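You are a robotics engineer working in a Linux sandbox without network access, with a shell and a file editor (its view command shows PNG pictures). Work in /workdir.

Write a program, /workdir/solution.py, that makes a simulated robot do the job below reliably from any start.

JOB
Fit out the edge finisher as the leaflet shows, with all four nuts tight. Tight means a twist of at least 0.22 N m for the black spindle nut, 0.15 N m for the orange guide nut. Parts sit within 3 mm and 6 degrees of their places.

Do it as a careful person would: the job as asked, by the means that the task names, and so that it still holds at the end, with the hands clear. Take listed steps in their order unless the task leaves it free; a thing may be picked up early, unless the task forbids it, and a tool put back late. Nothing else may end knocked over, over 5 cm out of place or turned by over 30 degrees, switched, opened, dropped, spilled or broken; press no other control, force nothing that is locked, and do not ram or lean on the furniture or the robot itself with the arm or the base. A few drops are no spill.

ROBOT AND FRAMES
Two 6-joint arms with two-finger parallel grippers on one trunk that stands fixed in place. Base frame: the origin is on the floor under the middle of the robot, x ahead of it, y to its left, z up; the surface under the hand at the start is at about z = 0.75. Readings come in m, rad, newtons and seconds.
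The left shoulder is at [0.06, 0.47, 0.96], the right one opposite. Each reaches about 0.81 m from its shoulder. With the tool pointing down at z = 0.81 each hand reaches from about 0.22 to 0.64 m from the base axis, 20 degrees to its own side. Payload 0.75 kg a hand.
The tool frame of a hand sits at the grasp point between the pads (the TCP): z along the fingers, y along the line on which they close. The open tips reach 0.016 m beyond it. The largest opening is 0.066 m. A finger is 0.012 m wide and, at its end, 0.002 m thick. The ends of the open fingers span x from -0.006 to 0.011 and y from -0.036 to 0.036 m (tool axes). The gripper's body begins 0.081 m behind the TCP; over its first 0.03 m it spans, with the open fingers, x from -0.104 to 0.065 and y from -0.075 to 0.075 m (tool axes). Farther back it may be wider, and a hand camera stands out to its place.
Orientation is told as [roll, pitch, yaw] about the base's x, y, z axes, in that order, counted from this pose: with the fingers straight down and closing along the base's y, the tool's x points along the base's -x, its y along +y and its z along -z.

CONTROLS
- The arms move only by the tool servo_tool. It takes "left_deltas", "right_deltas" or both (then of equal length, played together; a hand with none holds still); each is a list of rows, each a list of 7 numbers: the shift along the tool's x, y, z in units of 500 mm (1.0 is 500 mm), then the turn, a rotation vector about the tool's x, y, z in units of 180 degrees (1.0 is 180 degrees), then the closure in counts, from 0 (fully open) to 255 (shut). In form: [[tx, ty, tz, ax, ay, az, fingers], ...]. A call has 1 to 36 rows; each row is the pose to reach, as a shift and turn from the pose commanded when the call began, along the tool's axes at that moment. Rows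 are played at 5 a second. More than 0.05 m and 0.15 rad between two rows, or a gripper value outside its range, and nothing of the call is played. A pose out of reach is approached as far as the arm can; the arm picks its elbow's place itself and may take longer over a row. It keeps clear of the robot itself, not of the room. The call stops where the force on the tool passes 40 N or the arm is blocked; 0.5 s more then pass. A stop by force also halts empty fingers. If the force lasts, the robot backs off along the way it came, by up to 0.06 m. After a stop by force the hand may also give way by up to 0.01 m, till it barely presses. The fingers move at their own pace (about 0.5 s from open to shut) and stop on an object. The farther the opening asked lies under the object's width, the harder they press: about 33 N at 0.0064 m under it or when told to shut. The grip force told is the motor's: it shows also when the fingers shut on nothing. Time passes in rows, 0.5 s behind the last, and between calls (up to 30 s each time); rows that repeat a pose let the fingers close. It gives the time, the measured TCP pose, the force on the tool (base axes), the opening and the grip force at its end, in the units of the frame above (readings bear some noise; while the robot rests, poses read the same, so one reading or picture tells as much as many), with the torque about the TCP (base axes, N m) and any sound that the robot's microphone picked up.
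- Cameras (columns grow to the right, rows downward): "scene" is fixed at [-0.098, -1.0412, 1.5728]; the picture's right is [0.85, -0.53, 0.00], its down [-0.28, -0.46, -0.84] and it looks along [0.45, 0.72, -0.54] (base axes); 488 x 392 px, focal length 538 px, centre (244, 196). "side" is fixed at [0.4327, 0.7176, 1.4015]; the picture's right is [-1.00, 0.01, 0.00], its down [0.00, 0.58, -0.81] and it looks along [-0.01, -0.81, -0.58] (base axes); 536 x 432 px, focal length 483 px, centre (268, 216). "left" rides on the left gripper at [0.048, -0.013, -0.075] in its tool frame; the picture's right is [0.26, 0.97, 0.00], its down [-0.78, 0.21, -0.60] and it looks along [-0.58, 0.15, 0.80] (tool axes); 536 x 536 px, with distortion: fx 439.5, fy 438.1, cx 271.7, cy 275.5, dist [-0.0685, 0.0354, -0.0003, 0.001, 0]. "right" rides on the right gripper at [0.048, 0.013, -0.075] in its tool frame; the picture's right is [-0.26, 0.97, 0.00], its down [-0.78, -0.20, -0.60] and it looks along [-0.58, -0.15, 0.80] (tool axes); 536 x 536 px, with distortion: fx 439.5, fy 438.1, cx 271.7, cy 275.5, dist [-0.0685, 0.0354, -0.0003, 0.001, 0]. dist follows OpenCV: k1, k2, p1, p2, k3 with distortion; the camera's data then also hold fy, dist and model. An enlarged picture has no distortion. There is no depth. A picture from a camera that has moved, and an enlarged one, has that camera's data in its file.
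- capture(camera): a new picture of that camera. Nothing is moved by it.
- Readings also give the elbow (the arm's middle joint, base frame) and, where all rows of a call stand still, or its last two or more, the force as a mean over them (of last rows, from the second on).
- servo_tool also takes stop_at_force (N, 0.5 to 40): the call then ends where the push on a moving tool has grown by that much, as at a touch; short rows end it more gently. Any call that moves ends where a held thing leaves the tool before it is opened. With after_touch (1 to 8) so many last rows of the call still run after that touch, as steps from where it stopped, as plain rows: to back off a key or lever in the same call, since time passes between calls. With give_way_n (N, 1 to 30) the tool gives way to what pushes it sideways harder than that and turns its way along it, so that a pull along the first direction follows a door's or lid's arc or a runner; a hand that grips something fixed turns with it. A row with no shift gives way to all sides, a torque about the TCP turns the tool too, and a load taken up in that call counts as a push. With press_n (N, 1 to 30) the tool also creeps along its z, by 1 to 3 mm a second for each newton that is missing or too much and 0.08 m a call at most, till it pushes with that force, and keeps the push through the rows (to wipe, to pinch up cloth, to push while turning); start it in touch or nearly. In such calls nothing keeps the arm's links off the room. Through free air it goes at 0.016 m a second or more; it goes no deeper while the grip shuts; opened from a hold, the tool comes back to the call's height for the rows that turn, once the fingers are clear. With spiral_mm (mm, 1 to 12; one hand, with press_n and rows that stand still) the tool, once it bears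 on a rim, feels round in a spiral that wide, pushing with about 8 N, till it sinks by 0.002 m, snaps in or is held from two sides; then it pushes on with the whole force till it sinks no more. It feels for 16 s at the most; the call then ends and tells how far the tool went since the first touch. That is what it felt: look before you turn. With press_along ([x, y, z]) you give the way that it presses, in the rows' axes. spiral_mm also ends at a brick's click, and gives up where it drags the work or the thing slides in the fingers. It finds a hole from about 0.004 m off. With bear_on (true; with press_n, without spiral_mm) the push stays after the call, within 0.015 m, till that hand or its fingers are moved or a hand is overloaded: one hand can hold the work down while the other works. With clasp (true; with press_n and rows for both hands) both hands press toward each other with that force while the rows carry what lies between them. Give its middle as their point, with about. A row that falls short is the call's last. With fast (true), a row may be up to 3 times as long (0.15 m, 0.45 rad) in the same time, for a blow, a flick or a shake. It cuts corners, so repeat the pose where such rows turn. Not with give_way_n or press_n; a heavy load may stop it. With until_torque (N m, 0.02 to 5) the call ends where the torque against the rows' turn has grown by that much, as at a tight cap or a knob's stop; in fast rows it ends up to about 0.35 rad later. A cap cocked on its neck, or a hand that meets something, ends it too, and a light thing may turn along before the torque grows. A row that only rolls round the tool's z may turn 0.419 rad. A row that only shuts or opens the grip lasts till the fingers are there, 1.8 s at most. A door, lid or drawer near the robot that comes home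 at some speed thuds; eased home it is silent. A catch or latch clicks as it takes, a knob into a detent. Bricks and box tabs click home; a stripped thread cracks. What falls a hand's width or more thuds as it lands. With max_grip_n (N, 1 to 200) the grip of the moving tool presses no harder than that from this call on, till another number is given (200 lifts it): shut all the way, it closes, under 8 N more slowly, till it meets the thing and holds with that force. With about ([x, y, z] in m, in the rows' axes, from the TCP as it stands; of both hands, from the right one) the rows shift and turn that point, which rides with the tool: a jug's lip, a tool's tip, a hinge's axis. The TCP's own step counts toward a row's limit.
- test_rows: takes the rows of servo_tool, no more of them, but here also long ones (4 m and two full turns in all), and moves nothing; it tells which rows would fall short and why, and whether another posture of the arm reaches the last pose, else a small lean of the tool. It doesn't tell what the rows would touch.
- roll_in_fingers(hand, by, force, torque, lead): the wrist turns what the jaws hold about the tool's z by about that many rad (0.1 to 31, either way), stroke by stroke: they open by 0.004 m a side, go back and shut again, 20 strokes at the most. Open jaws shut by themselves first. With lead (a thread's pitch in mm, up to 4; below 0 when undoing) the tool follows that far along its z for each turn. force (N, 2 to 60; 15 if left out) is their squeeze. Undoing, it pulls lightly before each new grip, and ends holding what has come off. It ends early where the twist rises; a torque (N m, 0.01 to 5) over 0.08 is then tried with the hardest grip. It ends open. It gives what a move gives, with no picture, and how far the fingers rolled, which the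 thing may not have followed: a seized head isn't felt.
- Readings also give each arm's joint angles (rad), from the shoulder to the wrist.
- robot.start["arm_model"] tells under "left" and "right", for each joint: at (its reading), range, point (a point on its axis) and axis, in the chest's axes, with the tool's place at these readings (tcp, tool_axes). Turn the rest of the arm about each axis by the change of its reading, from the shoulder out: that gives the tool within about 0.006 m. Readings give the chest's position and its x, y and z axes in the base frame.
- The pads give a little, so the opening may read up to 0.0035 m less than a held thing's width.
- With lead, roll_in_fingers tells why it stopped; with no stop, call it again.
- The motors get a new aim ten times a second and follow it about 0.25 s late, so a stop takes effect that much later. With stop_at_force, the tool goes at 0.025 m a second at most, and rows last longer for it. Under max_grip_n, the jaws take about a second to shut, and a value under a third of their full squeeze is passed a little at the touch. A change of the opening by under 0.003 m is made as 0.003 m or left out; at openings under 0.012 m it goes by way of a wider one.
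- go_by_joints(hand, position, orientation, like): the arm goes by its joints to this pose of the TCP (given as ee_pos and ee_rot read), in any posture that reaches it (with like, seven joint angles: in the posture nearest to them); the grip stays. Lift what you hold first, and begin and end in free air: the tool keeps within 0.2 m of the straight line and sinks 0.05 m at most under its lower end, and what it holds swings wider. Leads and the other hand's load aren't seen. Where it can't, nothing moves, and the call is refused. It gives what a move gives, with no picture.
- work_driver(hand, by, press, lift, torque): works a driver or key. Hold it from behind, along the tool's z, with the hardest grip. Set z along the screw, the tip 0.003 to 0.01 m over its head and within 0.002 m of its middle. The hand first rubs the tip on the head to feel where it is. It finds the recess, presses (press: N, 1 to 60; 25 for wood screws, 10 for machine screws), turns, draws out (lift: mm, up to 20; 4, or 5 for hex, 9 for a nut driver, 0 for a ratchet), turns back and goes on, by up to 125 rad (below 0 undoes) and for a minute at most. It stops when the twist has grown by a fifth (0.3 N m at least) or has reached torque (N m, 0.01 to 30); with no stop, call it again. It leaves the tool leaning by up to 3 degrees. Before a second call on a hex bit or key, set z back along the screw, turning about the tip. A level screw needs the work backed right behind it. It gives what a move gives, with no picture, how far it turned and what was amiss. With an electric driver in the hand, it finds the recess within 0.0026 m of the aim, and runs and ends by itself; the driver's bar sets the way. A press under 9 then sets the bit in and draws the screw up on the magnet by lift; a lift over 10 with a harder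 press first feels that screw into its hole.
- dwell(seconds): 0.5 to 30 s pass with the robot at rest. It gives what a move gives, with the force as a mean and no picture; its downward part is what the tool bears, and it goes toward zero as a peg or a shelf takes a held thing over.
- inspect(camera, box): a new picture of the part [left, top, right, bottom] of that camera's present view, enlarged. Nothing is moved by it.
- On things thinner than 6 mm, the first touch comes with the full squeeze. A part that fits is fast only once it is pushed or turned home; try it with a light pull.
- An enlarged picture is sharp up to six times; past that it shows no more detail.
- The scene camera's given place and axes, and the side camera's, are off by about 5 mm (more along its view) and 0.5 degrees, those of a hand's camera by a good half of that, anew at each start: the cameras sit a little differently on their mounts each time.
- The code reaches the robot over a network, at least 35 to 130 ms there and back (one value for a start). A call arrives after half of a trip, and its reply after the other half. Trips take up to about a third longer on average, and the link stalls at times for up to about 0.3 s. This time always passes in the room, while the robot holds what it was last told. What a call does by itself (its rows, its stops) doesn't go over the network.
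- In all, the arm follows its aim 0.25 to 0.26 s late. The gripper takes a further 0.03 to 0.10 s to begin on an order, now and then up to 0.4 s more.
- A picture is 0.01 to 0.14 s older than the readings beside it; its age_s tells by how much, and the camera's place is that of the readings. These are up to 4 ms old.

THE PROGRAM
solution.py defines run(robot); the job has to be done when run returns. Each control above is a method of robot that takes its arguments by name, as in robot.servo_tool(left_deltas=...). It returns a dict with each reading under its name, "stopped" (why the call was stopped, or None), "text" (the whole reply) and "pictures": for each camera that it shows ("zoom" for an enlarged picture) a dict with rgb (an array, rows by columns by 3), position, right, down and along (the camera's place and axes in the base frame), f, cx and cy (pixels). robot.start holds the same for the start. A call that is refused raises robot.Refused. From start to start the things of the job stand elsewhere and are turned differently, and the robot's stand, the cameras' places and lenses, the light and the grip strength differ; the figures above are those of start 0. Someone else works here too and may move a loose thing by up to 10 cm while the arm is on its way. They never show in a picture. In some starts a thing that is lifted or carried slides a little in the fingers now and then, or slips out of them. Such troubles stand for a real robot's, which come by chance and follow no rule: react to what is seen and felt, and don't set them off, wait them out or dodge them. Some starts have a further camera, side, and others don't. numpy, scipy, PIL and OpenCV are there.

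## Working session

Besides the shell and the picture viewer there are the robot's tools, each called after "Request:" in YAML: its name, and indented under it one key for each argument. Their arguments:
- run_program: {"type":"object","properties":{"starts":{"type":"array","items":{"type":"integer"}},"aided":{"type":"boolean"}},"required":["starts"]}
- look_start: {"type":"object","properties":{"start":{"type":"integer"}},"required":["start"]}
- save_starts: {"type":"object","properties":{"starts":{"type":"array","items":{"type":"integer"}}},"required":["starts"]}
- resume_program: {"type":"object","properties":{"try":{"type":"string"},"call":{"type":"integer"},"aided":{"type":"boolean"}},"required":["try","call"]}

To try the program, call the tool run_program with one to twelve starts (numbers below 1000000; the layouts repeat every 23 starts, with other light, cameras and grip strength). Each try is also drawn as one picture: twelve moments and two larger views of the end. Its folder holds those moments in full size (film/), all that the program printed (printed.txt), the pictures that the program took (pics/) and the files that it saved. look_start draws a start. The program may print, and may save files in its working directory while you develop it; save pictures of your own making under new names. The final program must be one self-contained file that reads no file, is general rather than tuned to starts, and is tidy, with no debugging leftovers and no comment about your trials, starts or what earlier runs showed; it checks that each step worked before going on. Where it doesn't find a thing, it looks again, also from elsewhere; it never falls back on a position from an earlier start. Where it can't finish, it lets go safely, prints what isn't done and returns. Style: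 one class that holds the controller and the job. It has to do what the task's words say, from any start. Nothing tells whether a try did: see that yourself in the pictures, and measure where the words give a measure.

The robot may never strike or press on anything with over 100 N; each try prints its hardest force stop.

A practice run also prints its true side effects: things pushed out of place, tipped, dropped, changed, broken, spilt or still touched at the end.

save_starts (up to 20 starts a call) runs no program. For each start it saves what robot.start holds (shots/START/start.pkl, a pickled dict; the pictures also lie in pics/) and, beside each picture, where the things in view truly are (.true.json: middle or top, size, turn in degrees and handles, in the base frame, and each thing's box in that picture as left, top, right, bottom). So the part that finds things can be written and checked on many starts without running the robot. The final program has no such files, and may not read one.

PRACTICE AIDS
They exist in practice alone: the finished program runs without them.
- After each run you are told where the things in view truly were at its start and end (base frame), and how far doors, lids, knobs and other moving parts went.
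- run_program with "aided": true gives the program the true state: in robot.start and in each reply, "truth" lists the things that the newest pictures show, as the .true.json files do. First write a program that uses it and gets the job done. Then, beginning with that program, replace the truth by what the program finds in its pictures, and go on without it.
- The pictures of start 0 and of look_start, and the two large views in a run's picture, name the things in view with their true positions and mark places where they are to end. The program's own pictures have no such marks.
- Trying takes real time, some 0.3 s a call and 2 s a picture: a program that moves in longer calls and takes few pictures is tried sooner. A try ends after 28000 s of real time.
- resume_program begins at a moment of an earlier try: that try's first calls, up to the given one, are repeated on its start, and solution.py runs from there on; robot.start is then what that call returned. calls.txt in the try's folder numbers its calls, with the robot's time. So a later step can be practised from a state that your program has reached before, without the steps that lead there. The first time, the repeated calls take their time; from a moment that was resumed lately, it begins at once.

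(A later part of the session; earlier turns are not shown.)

```bash
cd /workdir; cat src/30_parts.py src/35_survey.py; cat dev/res.sh dev/mk.sh dev/hook.py dev/x10.py dev/x15.py dev/ed.py dev/p5.py dev/p6.py dev/p7.py
```

```text
    # ----------------------------------------------------------------------------------------- parts

    @staticmethod
    def part_edges(kind, eye):
        """The edges of a part that show from this place in its frame."""
        shape, middle = PARTS[kind], np.zeros(2)
        if kind in ("wax", "guide"):
            half = (shape.face + (GUIDE_HALF_LENGTH - shape.radius) * (kind == "guide"), shape.face)
            edges = sum(box_outline(eye, middle, half, 0.3, shape.height - shape.drop, 3 if kind == "guide" else 1.5), [])
            edges += [arc((side * GUIDE_HOLE, 0), shape.mouth, shape.height, 0, 2 * np.pi, 24)
                      for side in (1, -1) if kind == "guide"]
            return gather([(edge, 0) for edge in edges])
        edges = [arc(middle, shape.face, shape.height, 0, 2 * np.pi, 60)]
        bevels = [(shape.rim, shape.drop, 1, 60)] if shape.rim else []
        if shape.mouth:
            edges.append(arc(middle, shape.mouth, shape.height, 0, 2 * np.pi, 30))
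            bevels.append((shape.mouth - 0.6, 0.6, -1, 30))
        for radius, drop, sense, count in bevels:
            points, tangents = arc(middle, radius, shape.height - drop, 0, 2 * np.pi, count)
            shows = ((sense * np.cross(tangents, UP) + UP) * (eye - points)).sum(1) > 0
            edges.append((points[shows], tangents[shows]))
        if shape.height > 17:
            foot, first, _, second = cylinder_outline(eye, middle, shape.radius, shape.drop, shape.height - 3, 12)
            edges += [foot, first, second]
        return gather([(edge, 0) for edge in edges])

    def fit_part(self, view, kind, guess, spread, reach=0.0, depth=0.0):
        """Fit a part to a picture, after a search this far to its sides and along the line of sight."""
        def edges(eye):
            points, tangents, polarity = self.part_edges(kind, eye)
            shows = ~behind_machine(apply(place, points) + 2 * UP, apply(place, eye))
            return points[shows], tangents[shows], polarity[shows]

        place, starts = inverse(self.machine) @ view.camera @ guess, [guess]
        if len(edges(inverse(guess)[:3, 3])[0]) < 20:
            return SimpleNamespace(pose=guess, support=0.0, share=0.0)
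        if reach:
            scale = view.picture["f"] / guess[2, 3]
            step = max(1.5 / scale, reach / 18)
            eye = inverse(guess)[:3, 3] - UP * PARTS[kind].height
            starts = []
            for nearer in lattice([depth], 2.0):
                shifts = lattice((reach, reach, 0), step) + nearer * eye / np.linalg.norm(eye)
                starts.append(guess @ pose(None, shifts[self.seek(view, edges, guess, shifts, 0.7 * step * scale).argmax()]))
        return max((self.fit_edges(view, edges, guess, spread, 5, start) for start in starts), key=lambda fit: fit.support)

    # ---------------------------------------------------------------------------------------- survey

    def survey(self):
        """Look over the table, from more and more places, until every part that is still needed is found. Tells what is not."""
        views = []
        for swing, lean, drop in ((0.0, -0.3, 0), (0.3, -0.1, 30), (-0.3, 0.1, 50)):
            for hand, arm in self.arm.items():
                self.ask_opening(hand, OPEN)
                for x, y, yaw, more in ((-90, 270, 0.4, 0), (-90, 270, 0, 0), (-90, 150, 0, 0), (0, 270, -1, 0),
                                        (-170, 270, -1.5, 0), (-170, 70, -1.5, 0), (170, 270, -1.5, 0.3)):
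                    target = apply(self.machine, (x, arm.side * y, -PLATE_HEIGHT))
                    self.travel(hand, self.viewpoint(hand, target, arm.side * (yaw + swing), lean + more, LOOKOUT_HEIGHT - drop),
                                exactly=False)
                    views.append(self.look(hand))
            missing = self.take_stock(views)
            if not missing:
                break
        return missing

    def overhead(self, view, images, height):
        """Maps, with cells of 2 mm, of what these images hold at a height of the machine's frame; where it shows well."""
        size = (MAP[1] + 1, MAP[0] + 1)
        points = np.dstack([*np.meshgrid(*[np.linspace(-half, half, half // 4 + 1) for half in MAP], indexing="ij"),
                            np.full(np.array(MAP) // 4 + 1, height)])
        relative = inverse(view.camera) @ self.machine
        seen, eye = apply(relative, points), inverse(relative)[:3, 3]
        steep = eye[2] - height > 0.6 * np.linalg.norm(seen, axis=2)
        coarse = np.dstack([self.pixels(view, seen), steep & ~behind_machine(points, eye)]).astype("f4")
        fine = cv2.warpAffine(coarse, np.float32([[4, 0, 0], [0, 4, 0]]), size)
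        clear = cv2.remap((~view.blocked).astype("f4"), fine[..., 0], fine[..., 1], cv2.INTER_LINEAR)
        return [sample(image, fine) for image in images], (clear > 0.99) & (fine[..., 2] > 0.7)

    def tints(self, view):
        """The picture's colours counted from that of the table's wood, or None if too little of it shows."""
        logs = np.log(cv2.GaussianBlur(view.rgb, (0, 0), 0.8) + 8)
        tints = np.dstack([logs.mean(2), logs[..., 0] - logs[..., 1], logs[..., 1] - logs[..., 2]])
        (colours,), shows = self.overhead(view, [tints], -PLATE_HEIGHT)
        near = np.s_[MAP[0] // 2 - 120:MAP[0] // 2 + 75:3, MAP[1] // 2 - 170:MAP[1] // 2 + 170:3]
        colours = colours[near][shows[near]]
        if len(colours) < 200:
            return None
        warmth = colours[:, 1:].sum(1)
        return tints - np.median(colours[np.abs(warmth - np.percentile(warmth, 75)) < 0.15], 0)

    def paint(self, pictures, tint, height):
        """Maps of how many pictures show this colour at a height, and of how many show the place at all."""
        layers = [self.overhead(view, [agreement(tints, tint)], height) for view, tints in pictures]
        return sum(agrees * shows for (agrees,), shows in layers), sum(shows.astype("f4") for _, shows in layers)

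    @staticmethod
    def stencil(kind, yaw):
        """Masks of a part's top and of a band round it."""
        shape = PARTS[kind]
        half = (shape.face + (GUIDE_HALF_LENGTH - shape.radius) * (kind == "guide"), shape.face)
        count = round(half[0] / 2 + 7)
        points = np.abs(lattice((2 * count, 2 * count, 0), 2) @ turn(UP * yaw))[:, :2]
        spot = np.linalg.norm(points, axis=1)
        margin = (points - half).max(1) if kind in ("wax", "guide") else spot - shape.face
        top = (margin < -0.5) & ((spot > shape.mouth + 0.5) | (not shape.mouth) | (kind == "guide"))
        return [mask.reshape(2 * count + 1, -1).astype("f4") for mask in (top, (margin > 3) & (margin < 8))]

    def candidates(self, pictures, kind, ground, count):
        """The places on the table or on the plate where the colours look most like this part's top."""
        agreed, seen = self.paint(pictures, TINTS[kind], ground + PARTS[kind].height)
        agreed, seen = agreed / np.maximum(seen, 1), np.minimum(seen, 1)
        yaws = np.radians({"guide": np.arange(0, 180, 4), "wax": np.arange(0, 90, 15)}.get(kind, [0]))
        scores = []
        for yaw in yaws:
            inside, around = (cv2.filter2D(agreed, -1, mask) / np.maximum(cv2.filter2D(seen, -1, mask), 0.6 * mask.sum())
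                              for mask in self.stencil(kind, yaw))
            scores.append(inside - around)
        cells = lattice(MAP, 2.0).reshape(*seen.shape, 2)
        allowed = (np.abs(cells) < BODY).all(2) == (ground == 0)
        for x, y, radius, _ in SITES.values():
            allowed &= np.linalg.norm(cells - (x, y), axis=2) > radius + 5
        which, scores = np.argmax(scores, 0), np.max(scores, 0) * allowed
        for _ in range(count):
            at = np.unravel_index(scores.argmax(), scores.shape)
            if scores[at] > 0.2:
                yield scores[at], pose(turn(UP * yaws[which[at]]), (*cells[at], ground))
            scores[np.linalg.norm(cells - cells[at], axis=2) < 1.5 * PARTS[kind].radius] = 0

    def showing(self, view, part, camera=None):
        """The share of a part's top that shows to the camera of this view, or would from another place."""
        shape = PARTS[part.kind]
        spots = [centre for centre, *_ in self.cylinders(part.kind, part.place)]
        rim = np.vstack([arc(spot, 0.9 * shape.face, part.place[2, 3] + shape.height + 1.1, 0, 2 * np.pi, 12)[0] for spot in spots])
        relative = inverse(view.camera if camera is None else camera) @ self.machine
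        seen, eye = apply(relative, rim), inverse(relative)[:3, 3]
        others = [other for other in self.fitted + self.loose if other is not part]
        return (self.in_sight(view, seen, self.pixels(view, seen)) & ~behind_machine(rim, eye)
                & ~self.behind_parts(rim, eye, others)).mean()

    def confirm(self, part, views):
        """Fit a part's edges in the pictures that show it best. Corrects its place and tells how well they fit."""
        guesses = [(self.showing(view, part), inverse(view.camera) @ self.machine @ part.place, view) for view in views]
        guesses.sort(key=lambda guess: np.linalg.norm(guess[1][:3, 3]) / 500 - guess[0])
        fits = [(self.fit_part(view, part.kind, guess, self.doubt(part.kind, 4), 5), view)
                for shows, guess, view in guesses[:4] if shows > 0.5]
        fits = sorted(fits, key=lambda pair: -pair[0].share)[:2]
        if not fits:
            return 0.0
        places = [inverse(self.machine) @ view.camera @ fit.pose for fit, view in fits]
        part.place = pose(turn(UP * heading(places[0][:, 0])), [*np.mean(places, 0)[:2, 3], part.place[2, 3]])
        return np.mean([fit.share for fit, _ in fits])

    @staticmethod
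    def doubt(kind, sideways):
        """The spread for fitting a part that stands on level ground."""
        return [sideways, sideways, 0.05, 0.001, 0.001, {"wax": 0.05, "guide": 0.015}.get(kind, 0.0002) * sideways]

    def take_stock(self, views):
        """Find the parts that are not yet fitted and map all else that stands about. Tells what is missing."""
        pictures = [(view, tints) for view in views if (tints := self.tints(view)) is not None]
        missing = [step.kind for step in STEPS[len(self.fitted):]]
        self.loose = []
        for ground in (-PLATE_HEIGHT, 0.0):
            found = []
            for kind in sorted(set(missing)):
                for likeness, place in self.candidates(pictures, kind, ground, missing.count(kind) + 3):
                    part = SimpleNamespace(kind=kind, place=place)
                    share = self.confirm(part, views)
                    part.score = likeness + 2 * share if share > 0.4 else 0
                    found.append(part)
            for part in sorted(found, key=lambda part: -part.score):
                if part.kind in missing and part.score > 1.45 and all(self.apart(part, other) for other in self.loose):
                    self.loose.append(part)
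                    missing.remove(part.kind)
        self.map_clutter(pictures)
        return missing

    def apart(self, part, other):
        return all(np.linalg.norm(a[0] - b[0]) > 0.7 * (a[1] + b[1])
                   for a in self.cylinders(part.kind, part.place) for b in self.cylinders(other.kind, other.place))

    def map_clutter(self, pictures):
        """Whatever is not bare table is taken for a low thing, at the back for a leaning sheet, in front for the drop."""
        wood, _ = self.paint(pictures, WOOD, -PLATE_HEIGHT)
        bench, seen = self.paint(pictures, BENCH, -PLATE_HEIGHT)
        bare = cv2.warpAffine(((wood > 0.7) | (bench > 0.8 * seen)).astype("u1"), np.float32([[2, 0, 0], [0, 2, 0]]),
                              self.clutter.shape[::-1], flags=cv2.INTER_NEAREST)
        bare[self.footprint(pose(), np.add(BODY, 4))] = 1
        for part in self.loose:
            for centre, radius, *_ in self.cylinders(part.kind, part.place):
                bare[self.footprint(pose(None, (*centre, 0)), radius + 5)] = 1
        _, labels, sizes, _ = cv2.connectedComponentsWithStats(cv2.morphologyEx(bare, cv2.MORPH_CLOSE, disc(4)))
        covered = labels != 1 + sizes[1:, cv2.CC_STAT_AREA].argmax()
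        large = cv2.morphologyEx(covered.astype("u1"), cv2.MORPH_OPEN, np.ones((45, 45), "u1"))
        depth = np.zeros(large.shape, "f4")
        for row in range(MAP[0] + 100, len(depth)):
            depth[row] = (depth[row - 1] + 1) * large[row]
        heights = np.maximum(np.where(large, 35, 6 * covered), np.minimum(10 * np.ceil(0.21 * depth), 270))
        heights[np.logical_and.accumulate(covered) & (np.arange(len(depth)) < MAP[0] - 200)[:, None]] = 0.5
        self.clutter = (heights - PLATE_HEIGHT).astype("f4")
#!/bin/bash
# usage: res.sh RUNDIRNAME midN.pkl [experiment file]   (RUNDIRNAME=none for a fresh run)
cd /workdir
X=${3:-dev/x10.py}
if [ "$1" = none ]; then echo "RESUME=None;BASE=0" > /tmp/res.py
else
C=$(grep "SAVED $2 at call" runs/$1/o.txt | tail -1 | awk '{print $NF}')
C=${CALL:-$C}
S=${1##*_start}
L=$(ls -d runs/*_start$S | while read d; do grep -q "^RESUME=None" <(grep "^RESUME=" $d/solution.py 2>/dev/null | tail -1) && [ -f $d/log.pkl ] && echo $d; done | tail -1)
echo "RESUME='/workdir/runs/$1/$2';RESUME0='/workdir/$L/log.pkl';BASE=$C" > /tmp/res.py
cat /tmp/res.py
fi
dev/mk.sh /tmp/res.py $X
#!/bin/bash
cd /workdir; cat src/[0-8]*.py dev/hook.py "$@" > solution.py; python3 -m py_compile solution.py; date

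import pickle, time, traceback
class Rec:
    def __init__(s,robot):
        s._r=robot; s.start=robot.start; s.Refused=robot.Refused; s.log=[('start',{},robot.start)]; s.truth=robot.start.get('truth')
    def __getattr__(s,n):
        def f(**kw):
            r=getattr(s._r,n)(**kw)
            if r.get('pictures') and 'truth' in r: s.truth=r['truth']
            s.log.append((n,kw,{k:v for k,v in r.items() if k not in ('pictures','truth')})); return r
        return f
_F=open('o.txt','w')
np.set_printoptions(linewidth=200,suppress=True,precision=2)
def P(*a): print(*a,file=_F,flush=True)
BASE=0;RESUME=None;RESUME0='/workdir/runs/022_start4/log.pkl'
def run(robot):
    rec=Rec(robot)
    if RESUME:
        job=EdgeFinisherJob.__new__(EdgeFinisherJob);job.__dict__.update(pickle.load(open(RESUME,'rb')));job.robot=rec
        job.reading=robot.start if 'left_ee_pos' in robot.start else job.reading
        for h,a in job.arm.items():
            if not hasattr(a,'aim'):
                q=job.read_angles(h);sag,band=job.friction(a,q);a.lead=np.clip((a.lag-sag)/band,-1,1);a.aim=job.aim_for(a,q,a.lead);a.reviews=0
        rec.start=pickle.load(open(RESUME0,'rb'))[0][2];rec.truth=rec.start.get('truth')
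    else: job=EdgeFinisherJob(rec)
    try: experiment(job,rec)
    except Exception: P(traceback.format_exc())
    if ERR: P('follow errors mean',np.mean(ERR,0)[:3],'sd',np.std(ERR,0)[:3],len(ERR))
    pickle.dump(rec.log,open('log.pkl','wb'))
    pickle.dump({k:v for k,v in job.__dict__.items() if k!='robot' and not callable(v)},open('state.pkl','wb'))
NAMES={'steel collar':'collar','sanding drum':'drum','grooved burnisher':'burnisher','brass spacer':'spacer','felt buff':'felt','strap guide':'guide','beeswax stick':'wax','little gum jar':'jar','black spindle nut':'black nut','orange guide nut':'orange nut'}
def setup(j,hands=HANDS):
    for h in HANDS: j.park(h)
    j.find_machine();P('machine',j.machine[:3,3])
    for h in hands: j.learn_arm(h)
    P('machine',j.machine[:3,3],[round(s.misfit) for s in j.sightings])
def T0(rec,kind,near=None):
    c=[t for t in rec.start['truth'] if NAMES.get(t['name'])==kind]
    if near is not None: c.sort(key=lambda t:np.linalg.norm(np.array(t['centre'][:2])*1000-near))
    return np.array([c[0]['centre'][0]*1000,c[0]['centre'][1]*1000,TABLE])
def ST(j,h,tag=''):
    r=j.reading;t=j.tip_pose(h)
    P(tag,'#%d'%(len(j.robot.log)-1),'tip',t[:3,3],'F',r[h+'_ft_force'],'T',r[h+'_torque'],'w %.1f'%j.opening(h),'g',r[h+'_grasp_force'],r.get('stopped') or '',r.get('sound') or '')
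def TR(rec,kind,near):
    c=[t for t in rec.truth if NAMES.get(t['name'])==kind]
    c.sort(key=lambda t:np.linalg.norm(np.array(t['centre'][:2])*1000-near[:2]))
    return (c[0]['centre'],c[0]['yaw'],c[0]['tilt']) if c else None
def overlay(j,view,rel,edges,name,scale=2):
    pts,tan,pol=edges(inverse(rel)[:3,3]);seen,px,n=j.project_edges(view,rel,pts,tan);ok=j.in_sight(view,seen,px)
    im=cv2.resize(view.rgb.astype('u1'),None,fx=scale,fy=scale,interpolation=cv2.INTER_CUBIC)
    for p in px[ok]: cv2.circle(im,tuple(((p+.5)*scale).astype(int).tolist()),1,(0,255,0),-1)
    if name: cv2.imwrite(name,im[...,::-1])
    return im
def SAVE(j,name='mid.pkl'):
    pickle.dump({k:v for k,v in j.__dict__.items() if k!='robot'},open(name,'wb'));P('SAVED',name,'at call',BASE+len(j.robot.log)-1)
def TZ(j,h):
    return float(np.array(j.reading[h+'_torque'])@j.read_tool(h)[:3,2])
def tilt(p): return np.degrees(p[:2,2])
def trace(j):
    """log the main calls"""
    C=EdgeFinisherJob
    def wrapm(name,after):
        f=getattr(C,name)
        def g(s,*a,**k):
            n=len(s.robot.log);r=f(s,*a,**k);after(s,r,len(s.robot.log)-n,*a,**k);return r
        setattr(C,name,g)
    lean=lambda g:np.arctan2(g[0,2],-g[2,2])
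    N=lambda s:'#%d'%(BASE+len(s.robot.log)-1)
    wrapm('plan',lambda s,p,n,st:P(N(s),'PLAN',st.kind,st.site,p.source.hand,'lean %.2f z %.1f'%(lean(p.source.grasp),p.source.grasp[2,3]),'from',p.source.place[:2,3].round(),'yaw %.2f w %.0f c %.1f'%(heading(p.source.place[:,0]),p.source.width,p.source.cost),'to',p.goal.place[:3,3].round(),'yaw %.2f c %.1f'%(heading(p.goal.place[:,0]),p.goal.cost),'' if p.final else 'RELAY'))
    wrapm('plan_strokes',lambda s,w,n,*a:P(N(s),'STROKES',w.hand,'lean %.1f'%lean(w.grasp),w.yaws[[0,-1]]))
    fp=C.fit_part
    def fit_part(s,view,kind,guess,*a):
        f=fp(s,view,kind,guess,*a);s.lastfit=(view,f);return f
    C.fit_part=fit_part
    def meas(s,r,n,h,kind,guess,*a):
        import sys
        who=sys._getframe(2).f_code.co_name;d=difference(guess,r[0]);view,f=s.lastfit;s.lastfit=None
        m=inverse(s.machine)@r[0]
        P(N(s),'  ',who,'d',d[:3].round(1),np.degrees(d[3:]).round(1),'share %.2f'%r[1],'at',m[:3,3].round(1),'tilt',tilt(m).round(1),'w %.1f'%s.opening(h),TR(s.robot,kind,r[0][:3,3]) if s.robot.truth else '')
        if PICS: pickle.dump((view.picture,view.hand,view.camera,s.opening(h),s.machine,kind,inverse(view.camera)@guess,a,f.pose),open('m_%04d.pkl'%(BASE+len(s.robot.log)-1),'wb'))
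        if PICS: overlay(s,view,f.pose,lambda e:s.part_edges(kind,e),'o_%04d.jpg'%(BASE+len(s.robot.log)-1),1)
    wrapm('measure',meas)
    wrapm('sight_machine',lambda s,m,n,h:P(N(s),'   sight',(apply(m,s.held_place(h)[:3,3])-apply(s.machine,s.held_place(h)[:3,3])).round(2),np.degrees(difference(s.machine,m)[3:]).round(2)))
    F=lambda s,h:np.round(s.reading[h+'_ft_force']).tolist()
    wrapm('sink',lambda s,r,n,h,*a,**k:P(N(s),'   sink left %.1f in %d'%(r,n),'F',F(s,h),s.held_place(h)[:3,3].round(1) if s.arm[h].held else ''))
    wrapm('settle',lambda s,r,n,h,*a,**k:(n>13 or VERB) and P(N(s),'   settle',r.round(1),'in',n))
    lg=C.let_go
    def let_go(s,h,w):
        P(N(s),'   let go at',s.held_place(h)[:3,3].round(1),'tilt',tilt(s.held_place(h)).round(1),'F',F(s,h));return lg(s,h,w)
    C.let_go=let_go
    cl=C.call
    def call(s,name,**k):
        r=cl(s,name,**k)
        if r.get('stopped') or r.get('sound'): P(N(s),'   !!',r.get('stopped'),r.get('sound'))
        if name=='servo_tool':
            for h in HANDS:
                if np.linalg.norm(r[h+'_ft_force'])>27: P(N(s),'   !! force',h,r[h+'_ft_force'])
        return r
    C.call=call
    fo=C.follow
    def follow(s,h,*a,**k):
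        import sys
        who=sys._getframe(1).f_code.co_name;r=fo(s,h,*a,**k)
        e=(s.tip_pose(h)-s.within_reach(s.arm[h],a[0][-1]))[:3,3];ERR.append((*e,s.read_angles(h)[2],k.get('free',True)))
        if np.abs(e).max()>6 and not r: P(N(s),'   follow off',who,e.round(1),'q2 %.2f'%s.read_angles(h)[2])
        if who in('stroke','start_thread'): P(N(s),'     ',who,'Tz %.2f'%TZ(s,h),'T',s.reading[h+'_torque'],'F',F(s,h),'yaw %.2f'%heading(-s.tip_pose(h)[:,0]),'w %.1f'%s.opening(h))
        return r
    C.follow=follow
    wrapm('take_stock',lambda s,r,n,v:P(N(s),'STOCK missing',r,'weakest',[(p.kind,round(float(p.score),2)) for p in sorted(s.loose,key=lambda p:p.score)[:3]]))
PICS=True;VERB=False;ERR=[]
_print=print
def print(*a,**k): _print(*a,**(k or dict(file=_F,flush=True)))
def experiment(j,rec):
    trace(j)
    if not RESUME: j.get_ready();SAVE(j)
    for i in range(len(j.fitted),len(STEPS)):
        j.do_step(i)
        SAVE(j,'mid%d.pkl'%len(j.fitted))
_print=print
def print(*a,**k): _print(*a,**(k or dict(file=_F,flush=True)))
def experiment(j,rec):
    global PICS
    PICS=False
    trace(j)
    def near(kind,w): return min([p for p in j.loose if p.kind==kind],key=lambda p:np.linalg.norm(apply(j.machine,p.place[:3,3])[:2]-w))
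    tests=[('guide',(380,15),'left',0.0,-1.57,(0,0),(-35,0)),('orange nut',(380,165),'left',.5,-.7,(0,0),(0,70)),('collar',(293,194),'left',.5,-.7,(0,0),(0,70)),
           ('jar',(611,194),'left',.5,-.5,(0,-4),(0,60)),('drum',(497,190),'left',.5,-.5,(0,0),(0,45)),('burnisher',(504,-343),'right',.5,.3,(0,0),(0,60)),
           ('spacer',(653,-90),'right',.6,.6,(0,0),(0,-70)),('felt',(350,-298),'right',.3,.5,(0,0),(0,-50))]
    for kind,w,hand,lean,yaw,off,d in tests:
      try:
        part=near(kind,w);j.ask_opening(hand,0);sh=PARTS[kind]
        point=np.array([4.9*(lean>0),0,0]);top=apply(j.machine@part.place,UP*sh.height)+(*off,0)
        tip=pose(attitude(yaw,lean));tip=shifted(tip,top-apply(tip,point))
        j.travel(hand,shifted(tip,UP*20));j.set_opening(hand,0,max_grip_n=200);j.call('dwell',seconds=.5)
        found,share=j.measure(hand,kind,j.machine@part.place,j.doubt(kind,4),7)
        if share>.4:
            part.place=levelled(inverse(j.machine)@found,part.place[2,3]);top=apply(j.machine@part.place,UP*sh.height)+(*off,0);tip=shifted(tip,top-apply(tip,point))
        j.settle(hand,shifted(tip,UP*4),point,level=.7)
        j.sink(hand,top-UP*6,point,6,6.3)
        def show(t):
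            j.call('capture',camera='scene');j.call('capture',camera=hand)
            P(kind,t,'point-top',(apply(j.tip_pose(hand),point)-top).round(1),'lean %.2f'%np.arccos(-j.tip_pose(hand)[2,2]),'F',j.reading[hand+'_ft_force'],'w %.1f'%j.opening(hand),TR(rec,kind,top))
        show('pressed')
        z=apply(j.tip_pose(hand),point)[2]-top[2]-5
        for f in (.5,1):
            j.follow(hand,[shifted(tip,(d[0]*f,d[1]*f,z))],pace=5,free=False);show('dragged %.1f'%f)
        j.rise(hand,25);show('risen')
        part.place=shifted(part.place,(*d,0))
      except Setback as e: P(e)
import re
def sub(f,a,b):
    f='/workdir/src/'+f;s=open(f).read();assert s.count(a)==1,(f,a,s.count(a));open(f,'w').write(s.replace(a,b))
def method(f,name,new):
    f='/workdir/src/'+f;s=open(f).read();m=re.search(r'    (@staticmethod\n    )?def %s\(.*?(?=\n    def |\n    @static|\n    # ---|\Z)'%name,s,re.S);assert m,name
    open(f,'w').write(s[:m.start()]+new.strip('\n')+'\n'+s[m.end():])
from off import *
import os
lean=lambda g:np.arccos(-g[2,2])
for n in sys.argv[1:]:
    name=f'041_start{n}';cache=f'/tmp/st41_{n}.pkl'
    if os.path.exists(cache): j=EdgeFinisherJob.__new__(EdgeFinisherJob);j.__dict__.update(runstate(name));j.loose,j.clutter=pickle.load(open(cache,'rb'))
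    else:
        j,vs,_=survey(name);j.take_stock(vs);pickle.dump((j.loose,j.clutter),open(cache,'wb'))
    print(n,'hard:',[(p.kind,p.place[:2,3].round().tolist(),round(float(h),1)) for p in j.loose if (h:=j.hardship(p,p.place))>4])
    for _ in range(6):
        t=time.time();r=next(filter(None,map(j.plan_rescue,j.loose)),None)
        if r is None: break
        p,w=r;tip=j.machine@w.place@w.grasp
        print('   ',p.kind,w.hand,'cost %.1f lean %.2f head %.2f cant %.2f'%(w.cost,lean(w.grasp),heading(tip[:,2]),w.grasp[2,1]),w.grasp[:3,3].round(1),'room',j.rate(w.hand,w.width and 2*PARTS[p.kind].radius+8,tip[None],j.relief(p))[1],'DRAG %s'%w.shift.round() if not w.width else '','%.0fs'%(time.time()-t))
        if w.width:
            rel=j.relief(p);ws=[x for s in j.free_spots(p.kind,rel) for x in j.berths(p.kind,s,rel,grasps=[(w.grasp,0)]) if x.hand==w.hand];x=min(ws,key=lambda x:x.cost);p.place=x.place;print('      to',x.place[:2,3].round(),'%.1f'%x.cost)
        else:
            hole=np.array([95*(p.kind=='guide'),0,0]);f=apply(w.place,hole)+w.shift;p.place=pose(turn(UP*heading(f-apply(w.place,-hole))),f)@pose(None,-hole)
    print('   left',[(p.kind,round(float(h),1)) for p in j.loose if (h:=j.hardship(p,p.place))>4],'%.0fs'%(time.time()-t))
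from off import *
def load(n):
    j=EdgeFinisherJob.__new__(EdgeFinisherJob);j.__dict__.update(runstate(f'041_start{n}'));j.loose,j.clutter=pickle.load(open(f'/tmp/st41_{n}.pkl','rb'));return j
if __name__=='__main__':
  for n,kind,w in ((2,'orange nut',(145,-54)),(8,'orange nut',(115,-93)),(9,'spacer',(156,-51)),(7,'black nut',(130,-86)),(0,'collar',(134,41)),(10,'collar',(116,-112))):
    j=load(n);p=min([q for q in j.loose if q.kind==kind],key=lambda q:np.linalg.norm(q.place[:2,3]-w));rel=j.relief(p)
    c=apply(j.machine@p.place,UP*(PARTS[kind].height-3))
    for h in HANDS:
      out=[]
      for rolls in ([0],[-.3,.3],[-.6,.6],[-1,1],[-1.5,1.5]):
        H,T,Q=[a.ravel() for a in np.meshgrid(np.arange(-2,2,.08),np.arange(.3,1.15,.04),rolls,indexing='ij')]
        R=(Rotation.from_euler('z',H[:,None])*Rotation.from_euler('y',-T[:,None])*Rotation.from_euler('z',Q[:,None])).as_matrix()@TOOL_DOWN
        tips=np.tile(np.eye(4),(len(R),1,1));tips[:,:3,:3]=R;tips[:,:3,3]=c+(4.9*R[:,:,0]*np.sign(R[:,2:,0])+2.2*R[:,:,1]*np.sign(R[:,2:,1]))
        cost,room=j.rate(h,0,tips,rel,30);k=cost.argmin()
        if room.any(): 
            k=k if np.isfinite(cost[k]) else np.where(room!=0,room,-99).argmax()
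            pts=j.hand_points(h,0);cl=np.array([j.clearance(rel,tips[k][None],q[None])[0] for q in pts]);m=cl.argmin()
            out.append('  c%.1f room %.1f H%.2f T%.2f Q%.1f d%.0f lim %s at %s'%(cost[k],room[k],H[k],T[k],Q[k],np.linalg.norm(j.stretch(j.arm[h],tips[k])),pts[m].round(),apply(inverse(j.machine)@tips[k],pts[m]).round()))
      if out: print(n,kind,h);print('\n'.join(out))
from p6 import *
for n in (10,7,1):
    j=load(n);p=[q for q in j.loose if q.kind=='jar'][0];rel=j.relief(p)
    for height in (32,34):
      for aheads,cants in (((0,5,9),(-.2,-.1,0,.1,.2)),((0,5,9),(-.3,.3)),((12,),(-.2,-.1,0,.1,.2)),((0,5,9),(0,))):
        G=[(lean,a,c) for lean in np.arange(.2,.7,.02) for a in aheads for c in cants]
        ws=j.berths('jar',p.place,rel,grasps=[(j.grasp('jar',l,height,a,c),0) for l,a,c in G]);k=int(np.argmin([w.cost for w in ws]));w=ws[k];tip=j.machine@w.place@w.grasp
        pts=j.hand_points(w.hand,41);cl=np.array([j.clearance(rel,tip[None],q[None])[0] for q in pts]);m=cl.argmin()
        print(n,height,w.hand,np.round(G[k%len(G)],2),'c %.1f room %.1f yaw %.2f d %.0f'%(w.cost,cl[m],heading(w.place[:,0]),np.linalg.norm(j.stretch(j.arm[w.hand],tip))),pts[m].round(),apply(inverse(j.machine)@tip,pts[m]).round())
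```

```bash
cd /workdir; cat src/20_fit.py
```

```text
    # -------------------------------------------------------------------------------------- pictures

    @staticmethod
    def given_pose(picture):
        axes = np.array([picture["right"], picture["down"], picture["along"]], float).T
        return pose(Rotation.from_matrix(axes).as_matrix(), 1000 * np.array(picture["position"]))

    def look(self, hand):
        """Take a picture with a hand's camera and prepare it for finding edges."""
        return self.make_view(hand, self.call("capture", camera=hand)["pictures"][hand])

    def look_closely(self, hand, point, radius):
        """An enlarged picture of what lies round a point, given in the camera's frame."""
        plain = SimpleNamespace(picture=self.robot.start["pictures"][hand])
        size = plain.picture["rgb"].shape[0]
        half = int(np.clip(plain.picture["f"] * radius / point[2], size / 10, size / 2))
        left, top = np.clip(self.pixels(plain, point) - half, 0, size - 2 * half).astype(int).tolist()
        reply = self.call("inspect", camera=hand, box=[left, top, left + 2 * half, top + 2 * half])
        return self.make_view(hand, reply["pictures"]["zoom"])

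    def make_view(self, hand, picture):
        rgb = picture["rgb"].astype("f4")
        red, green, blue = cv2.split(rgb)
        pale = 0.7 * blue + 0.3 * green - 0.6 * np.maximum(red - blue, 0)
        lifted = 16 * np.sqrt(rgb + 6)
        grey = lifted.mean(2, keepdims=True)
        channels = cv2.GaussianBlur(np.dstack([pale, 0.58 * grey + 1.2 * (lifted - grey)]), (0, 0), 0.7)
        arm = self.arm[hand]
        view = SimpleNamespace(picture=picture, rgb=rgb, channels=channels, hand=hand, angles=self.read_angles(hand),
                               tool=self.given_pose(picture) @ inverse(arm.mount))
        view.camera = self.camera_pose(arm, view.tool, view.angles)
        view.blocked = self.finger_mask(view, self.opening(hand))
        return view

    @staticmethod
    def pixels(view, points):
        """Where points, given in the camera's frame, lie in the picture."""
        picture = view.picture
        flat = points[..., :2] / np.maximum(points[..., 2:], 1.0)
        if "dist" in picture:
            k1, k2, p1, p2, k3 = picture["dist"]
            x, y = flat[..., 0], flat[..., 1]
            r2 = np.minimum(x * x + y * y, 1.5)
            gain = 1 + r2 * (k1 + r2 * (k2 + r2 * k3))
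            flat = np.stack([x * gain + 2 * p1 * x * y + p2 * (r2 + 2 * x * x),
                             y * gain + 2 * p2 * x * y + p1 * (r2 + 2 * y * y)], -1)
        return flat * (picture["f"], picture.get("fy", picture["f"])) + (picture["cx"] - 0.5, picture["cy"] - 0.5)

    @staticmethod
    def in_sight(view, points, pixels):
        height, width = view.blocked.shape
        inside = (points[..., 2] > 15) & (pixels.min(-1) > 3) & (pixels[..., 0] < width - 4) & (pixels[..., 1] < height - 4)
        at = np.where(inside[..., None], pixels, 0).astype(int)
        return inside & ~view.blocked[at[..., 1], at[..., 0]]

    def project_edges(self, view, relative, points, tangents):
        """Edge points in the camera's frame, their pixels and their outward normals in the picture."""
        seen = apply(relative, points)
        pixels = self.pixels(view, seen)
        step = self.pixels(view, apply(relative, points + 0.1 * tangents)) - pixels
        step /= np.linalg.norm(step, axis=1)[:, None] + 1e-12
        return seen, pixels, np.stack([-step[:, 1], step[:, 0]], 1)

    @staticmethod
    def scan(view, pixels, normals, polarity, span):
        """Offsets and strengths of the edges that cross each normal."""
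        offsets = np.arange(-span - 1, span + 1.1, 0.5)
        line = pixels[:, None] + offsets[None, :, None] * normals[:, None]
        across = normals[:, None, ::-1] * (1, -1)
        profile = sum(sample(view.channels, line + k * across) for k in (-1, 0, 1)) / 3
        drop = profile[:, :-2] - profile[:, 2:]
        slope = np.where(polarity[:, None] == 0, np.linalg.norm(drop[..., 1:], axis=2), drop[..., 0] * polarity[:, None])
        before, here, after = slope[:, :-2], slope[:, 1:-1], slope[:, 2:]
        peak = (here > before) & (here >= after) & (here > 2.5)
        fine = 0.25 * (before - after) / np.minimum(before - 2 * here + after, -1e-6)
        return offsets[2:-2] + np.where(peak, fine, 0), np.where(peak, here / (np.abs(here) + 10), 0)

    def seek(self, view, edges, guess, shifts, grain):
        """Score shifts of a thing, given in its own axes, by the contrast across its edges."""
        smooth = cv2.GaussianBlur(view.channels[..., 1:], (0, 0), grain)
        across, down = (cv2.Sobel(smooth, cv2.CV_32F, *order) * (grain / 4) for order in ((1, 0), (0, 1)))
        tensor = np.dstack([(across * across).sum(2), 2 * (across * down).sum(2), (down * down).sum(2)])
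        points, tangents, _ = edges(inverse(guess)[:3, 3])
        seen, _, normals = self.project_edges(view, guess, points, tangents)
        seen = seen + (shifts @ guess[:3, :3].T)[:, None]
        pixels = self.pixels(view, seen)
        squares = np.stack([normals[:, 0] ** 2, normals[:, 0] * normals[:, 1], normals[:, 1] ** 2], 1)
        contrast = np.sqrt(np.maximum((sample(tensor, pixels) * squares).sum(2), 0))
        return np.where(self.in_sight(view, seen, pixels), contrast / (contrast + 12), 0.15).mean(1)

    def fit_edges(self, view, edges, guess, spread, span, start=None):
        """Fit a thing's pose in the camera's frame to the picture.

        edges(eye) gives its edge points as seen from a place in its own frame; spread is the doubt in
        the guess, as six deviations or as a covariance, in its own axes.
        """
        prior = np.diag(1 / np.square(spread)) if np.ndim(spread) == 1 else np.linalg.inv(spread)
        fit = SimpleNamespace(pose=guess if start is None else start, support=0.0, share=0.0, information=0 * prior)
        for limit in [s for s in (30, 16, 9, 5) if s <= span] + [3, 2.5]:
            blur = 0.42 * limit if limit > 5 else 0.27 * limit
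            points, tangents, polarity = edges(inverse(fit.pose)[:3, 3])
            seen, pixels, normals = self.project_edges(view, fit.pose, points, tangents)
            use = self.in_sight(view, seen, pixels)
            if use.sum() < 8:
                fit.support = fit.share = 0.0
                break
            points, pixels, normals = points[use], pixels[use], normals[use]
            offsets, strengths = self.scan(view, pixels, normals, polarity[use], limit)
            for _ in range(4):
                seen = apply(fit.pose, points)
                now = self.pixels(view, seen)
                gaps = offsets - ((now - pixels) * normals).sum(1)[:, None]
                votes = strengths * np.exp(-0.5 * (gaps / blur) ** 2)
                total = votes.sum(1)
                weights, residuals = total / (total + 0.08), (votes * gaps).sum(1) / (total + 1e-9)
                rate = np.stack([((self.pixels(view, seen + 0.01 * axis) - now) * normals).sum(1) / 0.01
                                 for axis in fit.pose[:3, :3].T], 1)
                rate = np.hstack([rate, np.cross(points, rate)])
                fit.information = rate.T @ (rate * weights[:, None]) / blur ** 2
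                pull = rate.T @ (weights * residuals) / blur ** 2 - prior @ difference(guess, fit.pose)
                fit.pose = fit.pose @ nudge(np.linalg.solve(fit.information + prior, pull))
            fit.support, fit.share = weights.sum(), weights.mean()
        return fit

    # --------------------------------------------------------------------------------------- fingers

    @staticmethod
    def finger_corners(width, side, rise):
        """The inner and outer corners of a finger's cross-section, this far above its end."""
        inner, outer = side * (width / 2 + 0.098 * rise), side * (width / 2 + 2.2 + 0.426 * rise)
        return np.array([[4.9 + 0.357 * rise, inner, -rise], [-4.9 - 0.357 * rise, inner, -rise],
                         [-4.9 - 0.205 * rise, outer, -rise], [4.9 + 0.205 * rise, outer, -rise]])

    def finger_mask(self, view, width):
        mask = np.zeros(view.rgb.shape[:2], "u1")
        for side in (1, -1):
            corners = np.vstack([self.finger_corners(width, side, rise) for rise in range(0, 61, 10)])
            pixels = self.pixels(view, apply(self.arm[view.hand].tip, corners))
            cv2.fillConvexPoly(mask, cv2.convexHull(pixels.astype("i4")), 1)
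        return cv2.dilate(mask, np.ones((9, 9), "u1")) > 0

    def finger_edges(self, width):
        edges = []
        for side in (1, -1):
            end, low, high = (self.finger_corners(width, side, rise) for rise in (0, 30, 45))
            for a, b, count in ((end[0], end[1], 6), (end[1], high[1], 24), (low[3], end[3], 24)):
                edges.append((segment(*(a, b)[::side], count), 0))
        return gather(edges)

    def find_fingers(self, hand):
        """Learn from their outlines where the fingers are in front of the camera."""
        arm = self.arm[hand]
        view = self.look(hand)
        arm.mount = inverse(self.read_tool(hand)) @ self.given_pose(view.picture)
        view.blocked[:] = False
        edges = self.finger_edges(self.opening(hand))
        guess = inverse(arm.mount) @ pose(None, TIP)
        dark = cv2.GaussianBlur(np.log(view.rgb.max(2) + 10), (0, 0), 1.5)
        shifts = np.stack(np.meshgrid(*[np.arange(-8, 8.1, 1.0)] * 3), -1).reshape(-1, 3)
        seen, _, normals = self.project_edges(view, guess, *edges[:2])
        pixels = self.pixels(view, seen + shifts[:, None])
        contrast = np.clip(sample(dark, pixels + 5 * normals) - sample(dark, pixels - 5 * normals), -0.5, 0.8).mean(1)
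        fit = self.fit_edges(view, lambda eye: edges, guess, [4, 4, 4, 0.005, 0.005, 0.005], 9,
                             shifted(guess, shifts[contrast.argmax()]))
        if fit.share > 0.6:
            arm.tip = fit.pose
        return fit.share > 0.6

    # --------------------------------------------------------------------------------------- machine

    def machine_edges(self, eye):
        """The edges of the machine that show from this place in its frame."""
        x, y = PLATE
        corners = [(x, -y, 0), (x, y, 0), (-x, y, 0), (-x, -y, 0)]
        groups = [[(segment(corners[i], corners[(i + 1) % 4], 40 if i % 2 else 60), 1) for i in range(4)]]
        solids = [None]
        for px, py, radius, height in POSTS.values():
            foot, first, _, second = cylinder_outline(eye, (px, py), radius - 0.1, 0, height - 1, 4)
            groups.append([(foot, -1), (first, 0), (second, 0)])
            solids.append(((px, py), radius + 2, 0, height + 1))
        *centre, radius, height = ROUND_SOCKET
        groups.append([(edge, -1) for edge in cylinder_outline(eye, centre, radius, 0, height, 18)])
        solids.append((centre, radius + 2, 0, height + 1))
        *centre, half, height = SQUARE_SOCKET
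        groups.append([(edge, -1) for edge in box_outline(eye, centre, half, 0, height, 4)[0]])
        solids.append((centre, 1.3 * half + 2, 0, height + 1))
        points, tangents, polarity = gather(sum(groups, []))
        owner = np.concatenate([np.full(sum(len(e[0]) for e, _ in group), i) for i, group in enumerate(groups)])
        shows = np.ones(len(points), bool)
        for i, solid in enumerate(solids):
            if solid:
                shows &= (owner == i) | ~hidden(points, eye, *solid)
        shows &= ~self.behind_parts(points, eye, self.fitted + self.parts_in_hand())
        return points[shows], tangents[shows], polarity[shows]

    def behind_parts(self, points, eye, parts):
        covered = np.zeros(len(points), bool)
        for part in parts:
            for centre, radius, low, high in self.cylinders(part.kind, part.place):
                covered |= hidden(points, eye, centre, radius + 2, low - 1, high + 1)
        return covered

    def parts_in_hand(self):
        return [SimpleNamespace(kind=arm.held.kind, place=inverse(self.machine) @ self.tip_pose(hand) @ arm.held.pose)
                for hand, arm in self.arm.items() if arm.held]

    @staticmethod
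    def cylinders(kind, place):
        """Upright cylinders that together cover a part."""
        radius, height = PARTS[kind][:2]
        spots = np.linspace(-1, 1, 15) * (GUIDE_HALF_LENGTH - 6) if kind == "guide" else [0]
        radius *= {"guide": 1.15, "wax": 1.35}.get(kind, 1)
        return [(apply(place, (x, 0, 0))[:2], radius, place[2, 3], place[2, 3] + height) for x in spots]

    def spot_machine(self, view):
        """Places where the picture shows a plain pale plate of the machine's size, the likeliest first."""
        cell = 4.0
        xs, ys = np.arange(150, 800, cell), np.arange(-450, 450, cell)
        grid = np.stack([*np.meshgrid(xs, ys, indexing="ij"), np.full((len(xs), len(ys)), TABLE + PLATE_HEIGHT)], -1)
        seen = apply(inverse(view.camera), grid)
        pixels = self.pixels(view, seen)
        red, green, blue = cv2.split(sample(view.rgb, pixels) + 1)
        lit = self.in_sight(view, seen, pixels) & (green > 60)
        if lit.sum() < 2000:
            return
        wood = np.percentile((blue / red)[lit], 15)
        pale = lit * ((blue / red > 1.38 * wood) & (red / green > 0.85)) - 0.7 * (lit & (blue / red < 1.2 * wood))
        a, b = np.meshgrid(*[np.arange(-45, 46) * cell] * 2, indexing="ij")
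        yaws, scores = np.radians(np.arange(-30, 31, 3)), []
        for yaw in yaws:
            margin = np.maximum(np.abs(a * np.cos(yaw) + b * np.sin(yaw)) - PLATE[0],
                                np.abs(b * np.cos(yaw) - a * np.sin(yaw)) - PLATE[1])
            inside, band = margin < 0, (margin >= 0) & (margin < 24)
            kernel = inside / inside.sum() - band / band.sum()
            scores.append(cv2.filter2D(pale, -1, kernel, borderType=cv2.BORDER_CONSTANT))
        scores = np.where(grid[..., 0] < REACH + 30, scores, -np.inf)
        for _ in range(3):
            k, i, j = np.unravel_index(scores.argmax(), scores.shape)
            scores[:, np.linalg.norm(grid - grid[i, j], axis=2) < 60] = -np.inf
            yield pose(turn(UP * yaws[k]), grid[i, j])

    def find_machine(self):
        """Look down from one place after another until the machine's edges fit a picture."""
        for x, y, yaw in ((360, 130, -0.2), (340, 20, 0.0), (430, 250, -0.9), (430, 60, -1.2)):
            for hand, arm in self.arm.items():
                self.follow(hand, [pose(attitude(arm.side * yaw, -0.3), (x, arm.side * y, LOOKOUT_HEIGHT))])
                self.find_fingers(hand)
                view = self.look(hand)
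                self.park(hand)
                for guess in self.spot_machine(view):
                    fit = self.search_machine(view, guess)
                    if fit.share > 0.7 and fit.support > 130:
                        found = view.camera @ fit.pose
                        self.machine = pose(turn(UP * heading(found[:, 0])), [*found[:2, 3], TABLE + PLATE_HEIGHT])
                        return
        raise Setback("the machine is not to be seen")

    def search_machine(self, view, machine):
        """Fit the machine in a picture whose camera pose is still some degrees in doubt."""
        guess = inverse(view.camera) @ machine
        smooth = cv2.GaussianBlur(view.channels[..., 0], (0, 0), 3)
        slopes = np.dstack([cv2.Sobel(smooth, cv2.CV_32F, *order) / 8 for order in ((1, 0), (0, 1))])
        points, tangents, polarity = self.machine_edges(inverse(guess)[:3, 3])
        tilts = np.stack(np.meshgrid(*[np.arange(-0.2, 0.201, 0.01)] * 2, [0]), -1).reshape(-1, 3)
        tilts = Rotation.from_rotvec(tilts).as_matrix()
        starts = []
        for roll in np.arange(-0.15, 0.151, 0.03):
            rolled = pose(turn(UP * roll)) @ guess
            seen, _, normals = self.project_edges(view, rolled, points, tangents)
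            seen = seen @ tilts.transpose(0, 2, 1)
            pixels = self.pixels(view, seen)
            drop = -(sample(slopes, pixels) * normals).sum(2) * polarity
            score = (np.tanh(drop / 4) * self.in_sight(view, seen, pixels)).sum(1)
            starts.append((score.max(), pose(tilts[score.argmax()]) @ rolled))
        starts.sort(key=lambda start: -start[0])
        fits = [self.fit_edges(view, self.machine_edges, guess, [50, 50, 50, 0.1, 0.1, 0.1], 16, start)
                for _, start in starts[:5]]
        return max(fits, key=lambda fit: fit.support)

    def calibrate(self):
        """Fit the arms' errors and the machine's place to all pictures of the machine so far."""
        arm_spread = np.r_[[2.0] * 3, [0.012] * 2, 0.02, 0.02, 0.02, 0.04, 0.04, 0.05, [3.0] * 3, [0.007] * 3]
        prior = 1 / np.r_[arm_spread, arm_spread, 50, 50, 0.5, 0.2] ** 2
        floor = np.diag(np.r_[[0.3] * 3, [0.001] * 3] ** 2)
        for _ in range(3):
            values = np.r_[self.arm["left"].errors, self.arm["right"].errors,
                           0, 0, self.machine[2, 3] - TABLE - PLATE_HEIGHT, 0]
            normal, pull = np.diag(prior), -prior * values
            for sighting in self.sightings:
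                arm = self.arm[sighting.hand]
                camera = self.camera_pose(arm, sighting.tool, sighting.angles)
                _, axes, points = self.forward(arm, sighting.angles)
                centre, rotation = self.machine[:3, 3], self.machine[:3, :3]
                turns = [(axis, points[0]) for axis in np.eye(3)[:2]] + list(zip(axes, points))
                rates = [np.r_[axis, 0, 0, 0] for axis in np.eye(3)]
                rates += [np.r_[np.cross(axis, centre - point), axis] for axis, point in turns]
                rates += [np.r_[axis, 0, 0, 0] for axis in camera[:3, :3].T]
                rates += [np.r_[np.cross(axis, centre - camera[:3, 3]), axis] for axis in camera[:3, :3].T]
                rate = np.zeros((len(prior), 6))
                first = 17 * HANDS.index(sighting.hand)
                rate[first:first + 17], rate[34:] = rates, -np.eye(6)[[0, 1, 2, 5]]
                rate = np.hstack([rate[:, :3] @ rotation, rate[:, 3:] @ rotation]).T
                error = -difference(self.machine, camera @ sighting.fit.pose)
                weight = np.linalg.inv(np.linalg.inv(sighting.fit.information + 1e-6 * np.eye(6)) + floor)
                sighting.misfit = error @ weight @ error
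                weight /= 1 + sighting.misfit / 40 if sighting.weighed else 1
                normal += rate.T @ weight @ rate
                pull += rate.T @ weight @ error
            step = np.linalg.solve(normal, pull)
            self.arm["left"].errors += step[:17]
            self.arm["right"].errors += step[17:34]
            self.machine = pose(turn(UP * step[37]) @ self.machine[:3, :3], self.machine[:3, 3] + step[34:37])
        for sighting in self.sightings:
            sighting.weighed = True

    def note_sighting(self, view, fit):
        self.sightings.append(SimpleNamespace(hand=view.hand, tool=view.tool, angles=view.angles, fit=fit, weighed=False))
        self.calibrate()
        view.camera = self.camera_pose(self.arm[view.hand], view.tool, view.angles)

    def viewpoint(self, hand, target, yaw, lean, height):
        """The fingers' pose at this height from which the camera has the target ahead of their ends."""
        camera = pose(attitude(yaw, lean)) @ inverse(self.arm[hand].tip)
        ray = camera[:3, :3] @ (0, -0.2, 1)
        position = np.asarray(target) + ray * (height + camera[2, 3] - target[2]) / ray[2] - camera[:3, 3]
        return pose(attitude(yaw, lean), position)

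    def learn_arm(self, hand):
        """Look at the machine from several postures to learn where the hand truly is."""
        arm = self.arm[hand]
        fingers_found, good = False, 0
        for yaw, lean, height in ((0.5, 0.0, 1010), (0.0, 0.0, 1000), (1.1, 0.1, 1000), (1.65, 0.15, 980), (0.8, -0.2, 975),
                                  (0.4, 0.35, 945), (-0.45, 0.15, 980), (0.75, 0.15, 950), (1.2, 0.35, 960)):
            self.follow(hand, [self.viewpoint(hand, self.machine[:3, 3], -arm.side * yaw, lean, height)])
            self.call("dwell", seconds=0.5)
            fingers_found = fingers_found or self.find_fingers(hand)
            view = self.look(hand)
            if good < 2:
                fit = self.search_machine(view, self.machine)
            else:
                fit = self.fit_edges(view, self.machine_edges, inverse(view.camera) @ self.machine, [8, 8, 8, 0.03, 0.03, 0.03], 16)
            if fit.share > 0.6 and fit.support > 70:
                self.note_sighting(view, fit)
                good += 1
        self.park(hand)
        if good < 4 or not fingers_found:
            raise Setback(f"the {hand} hand's camera does not make out the machine and the fingers")
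```

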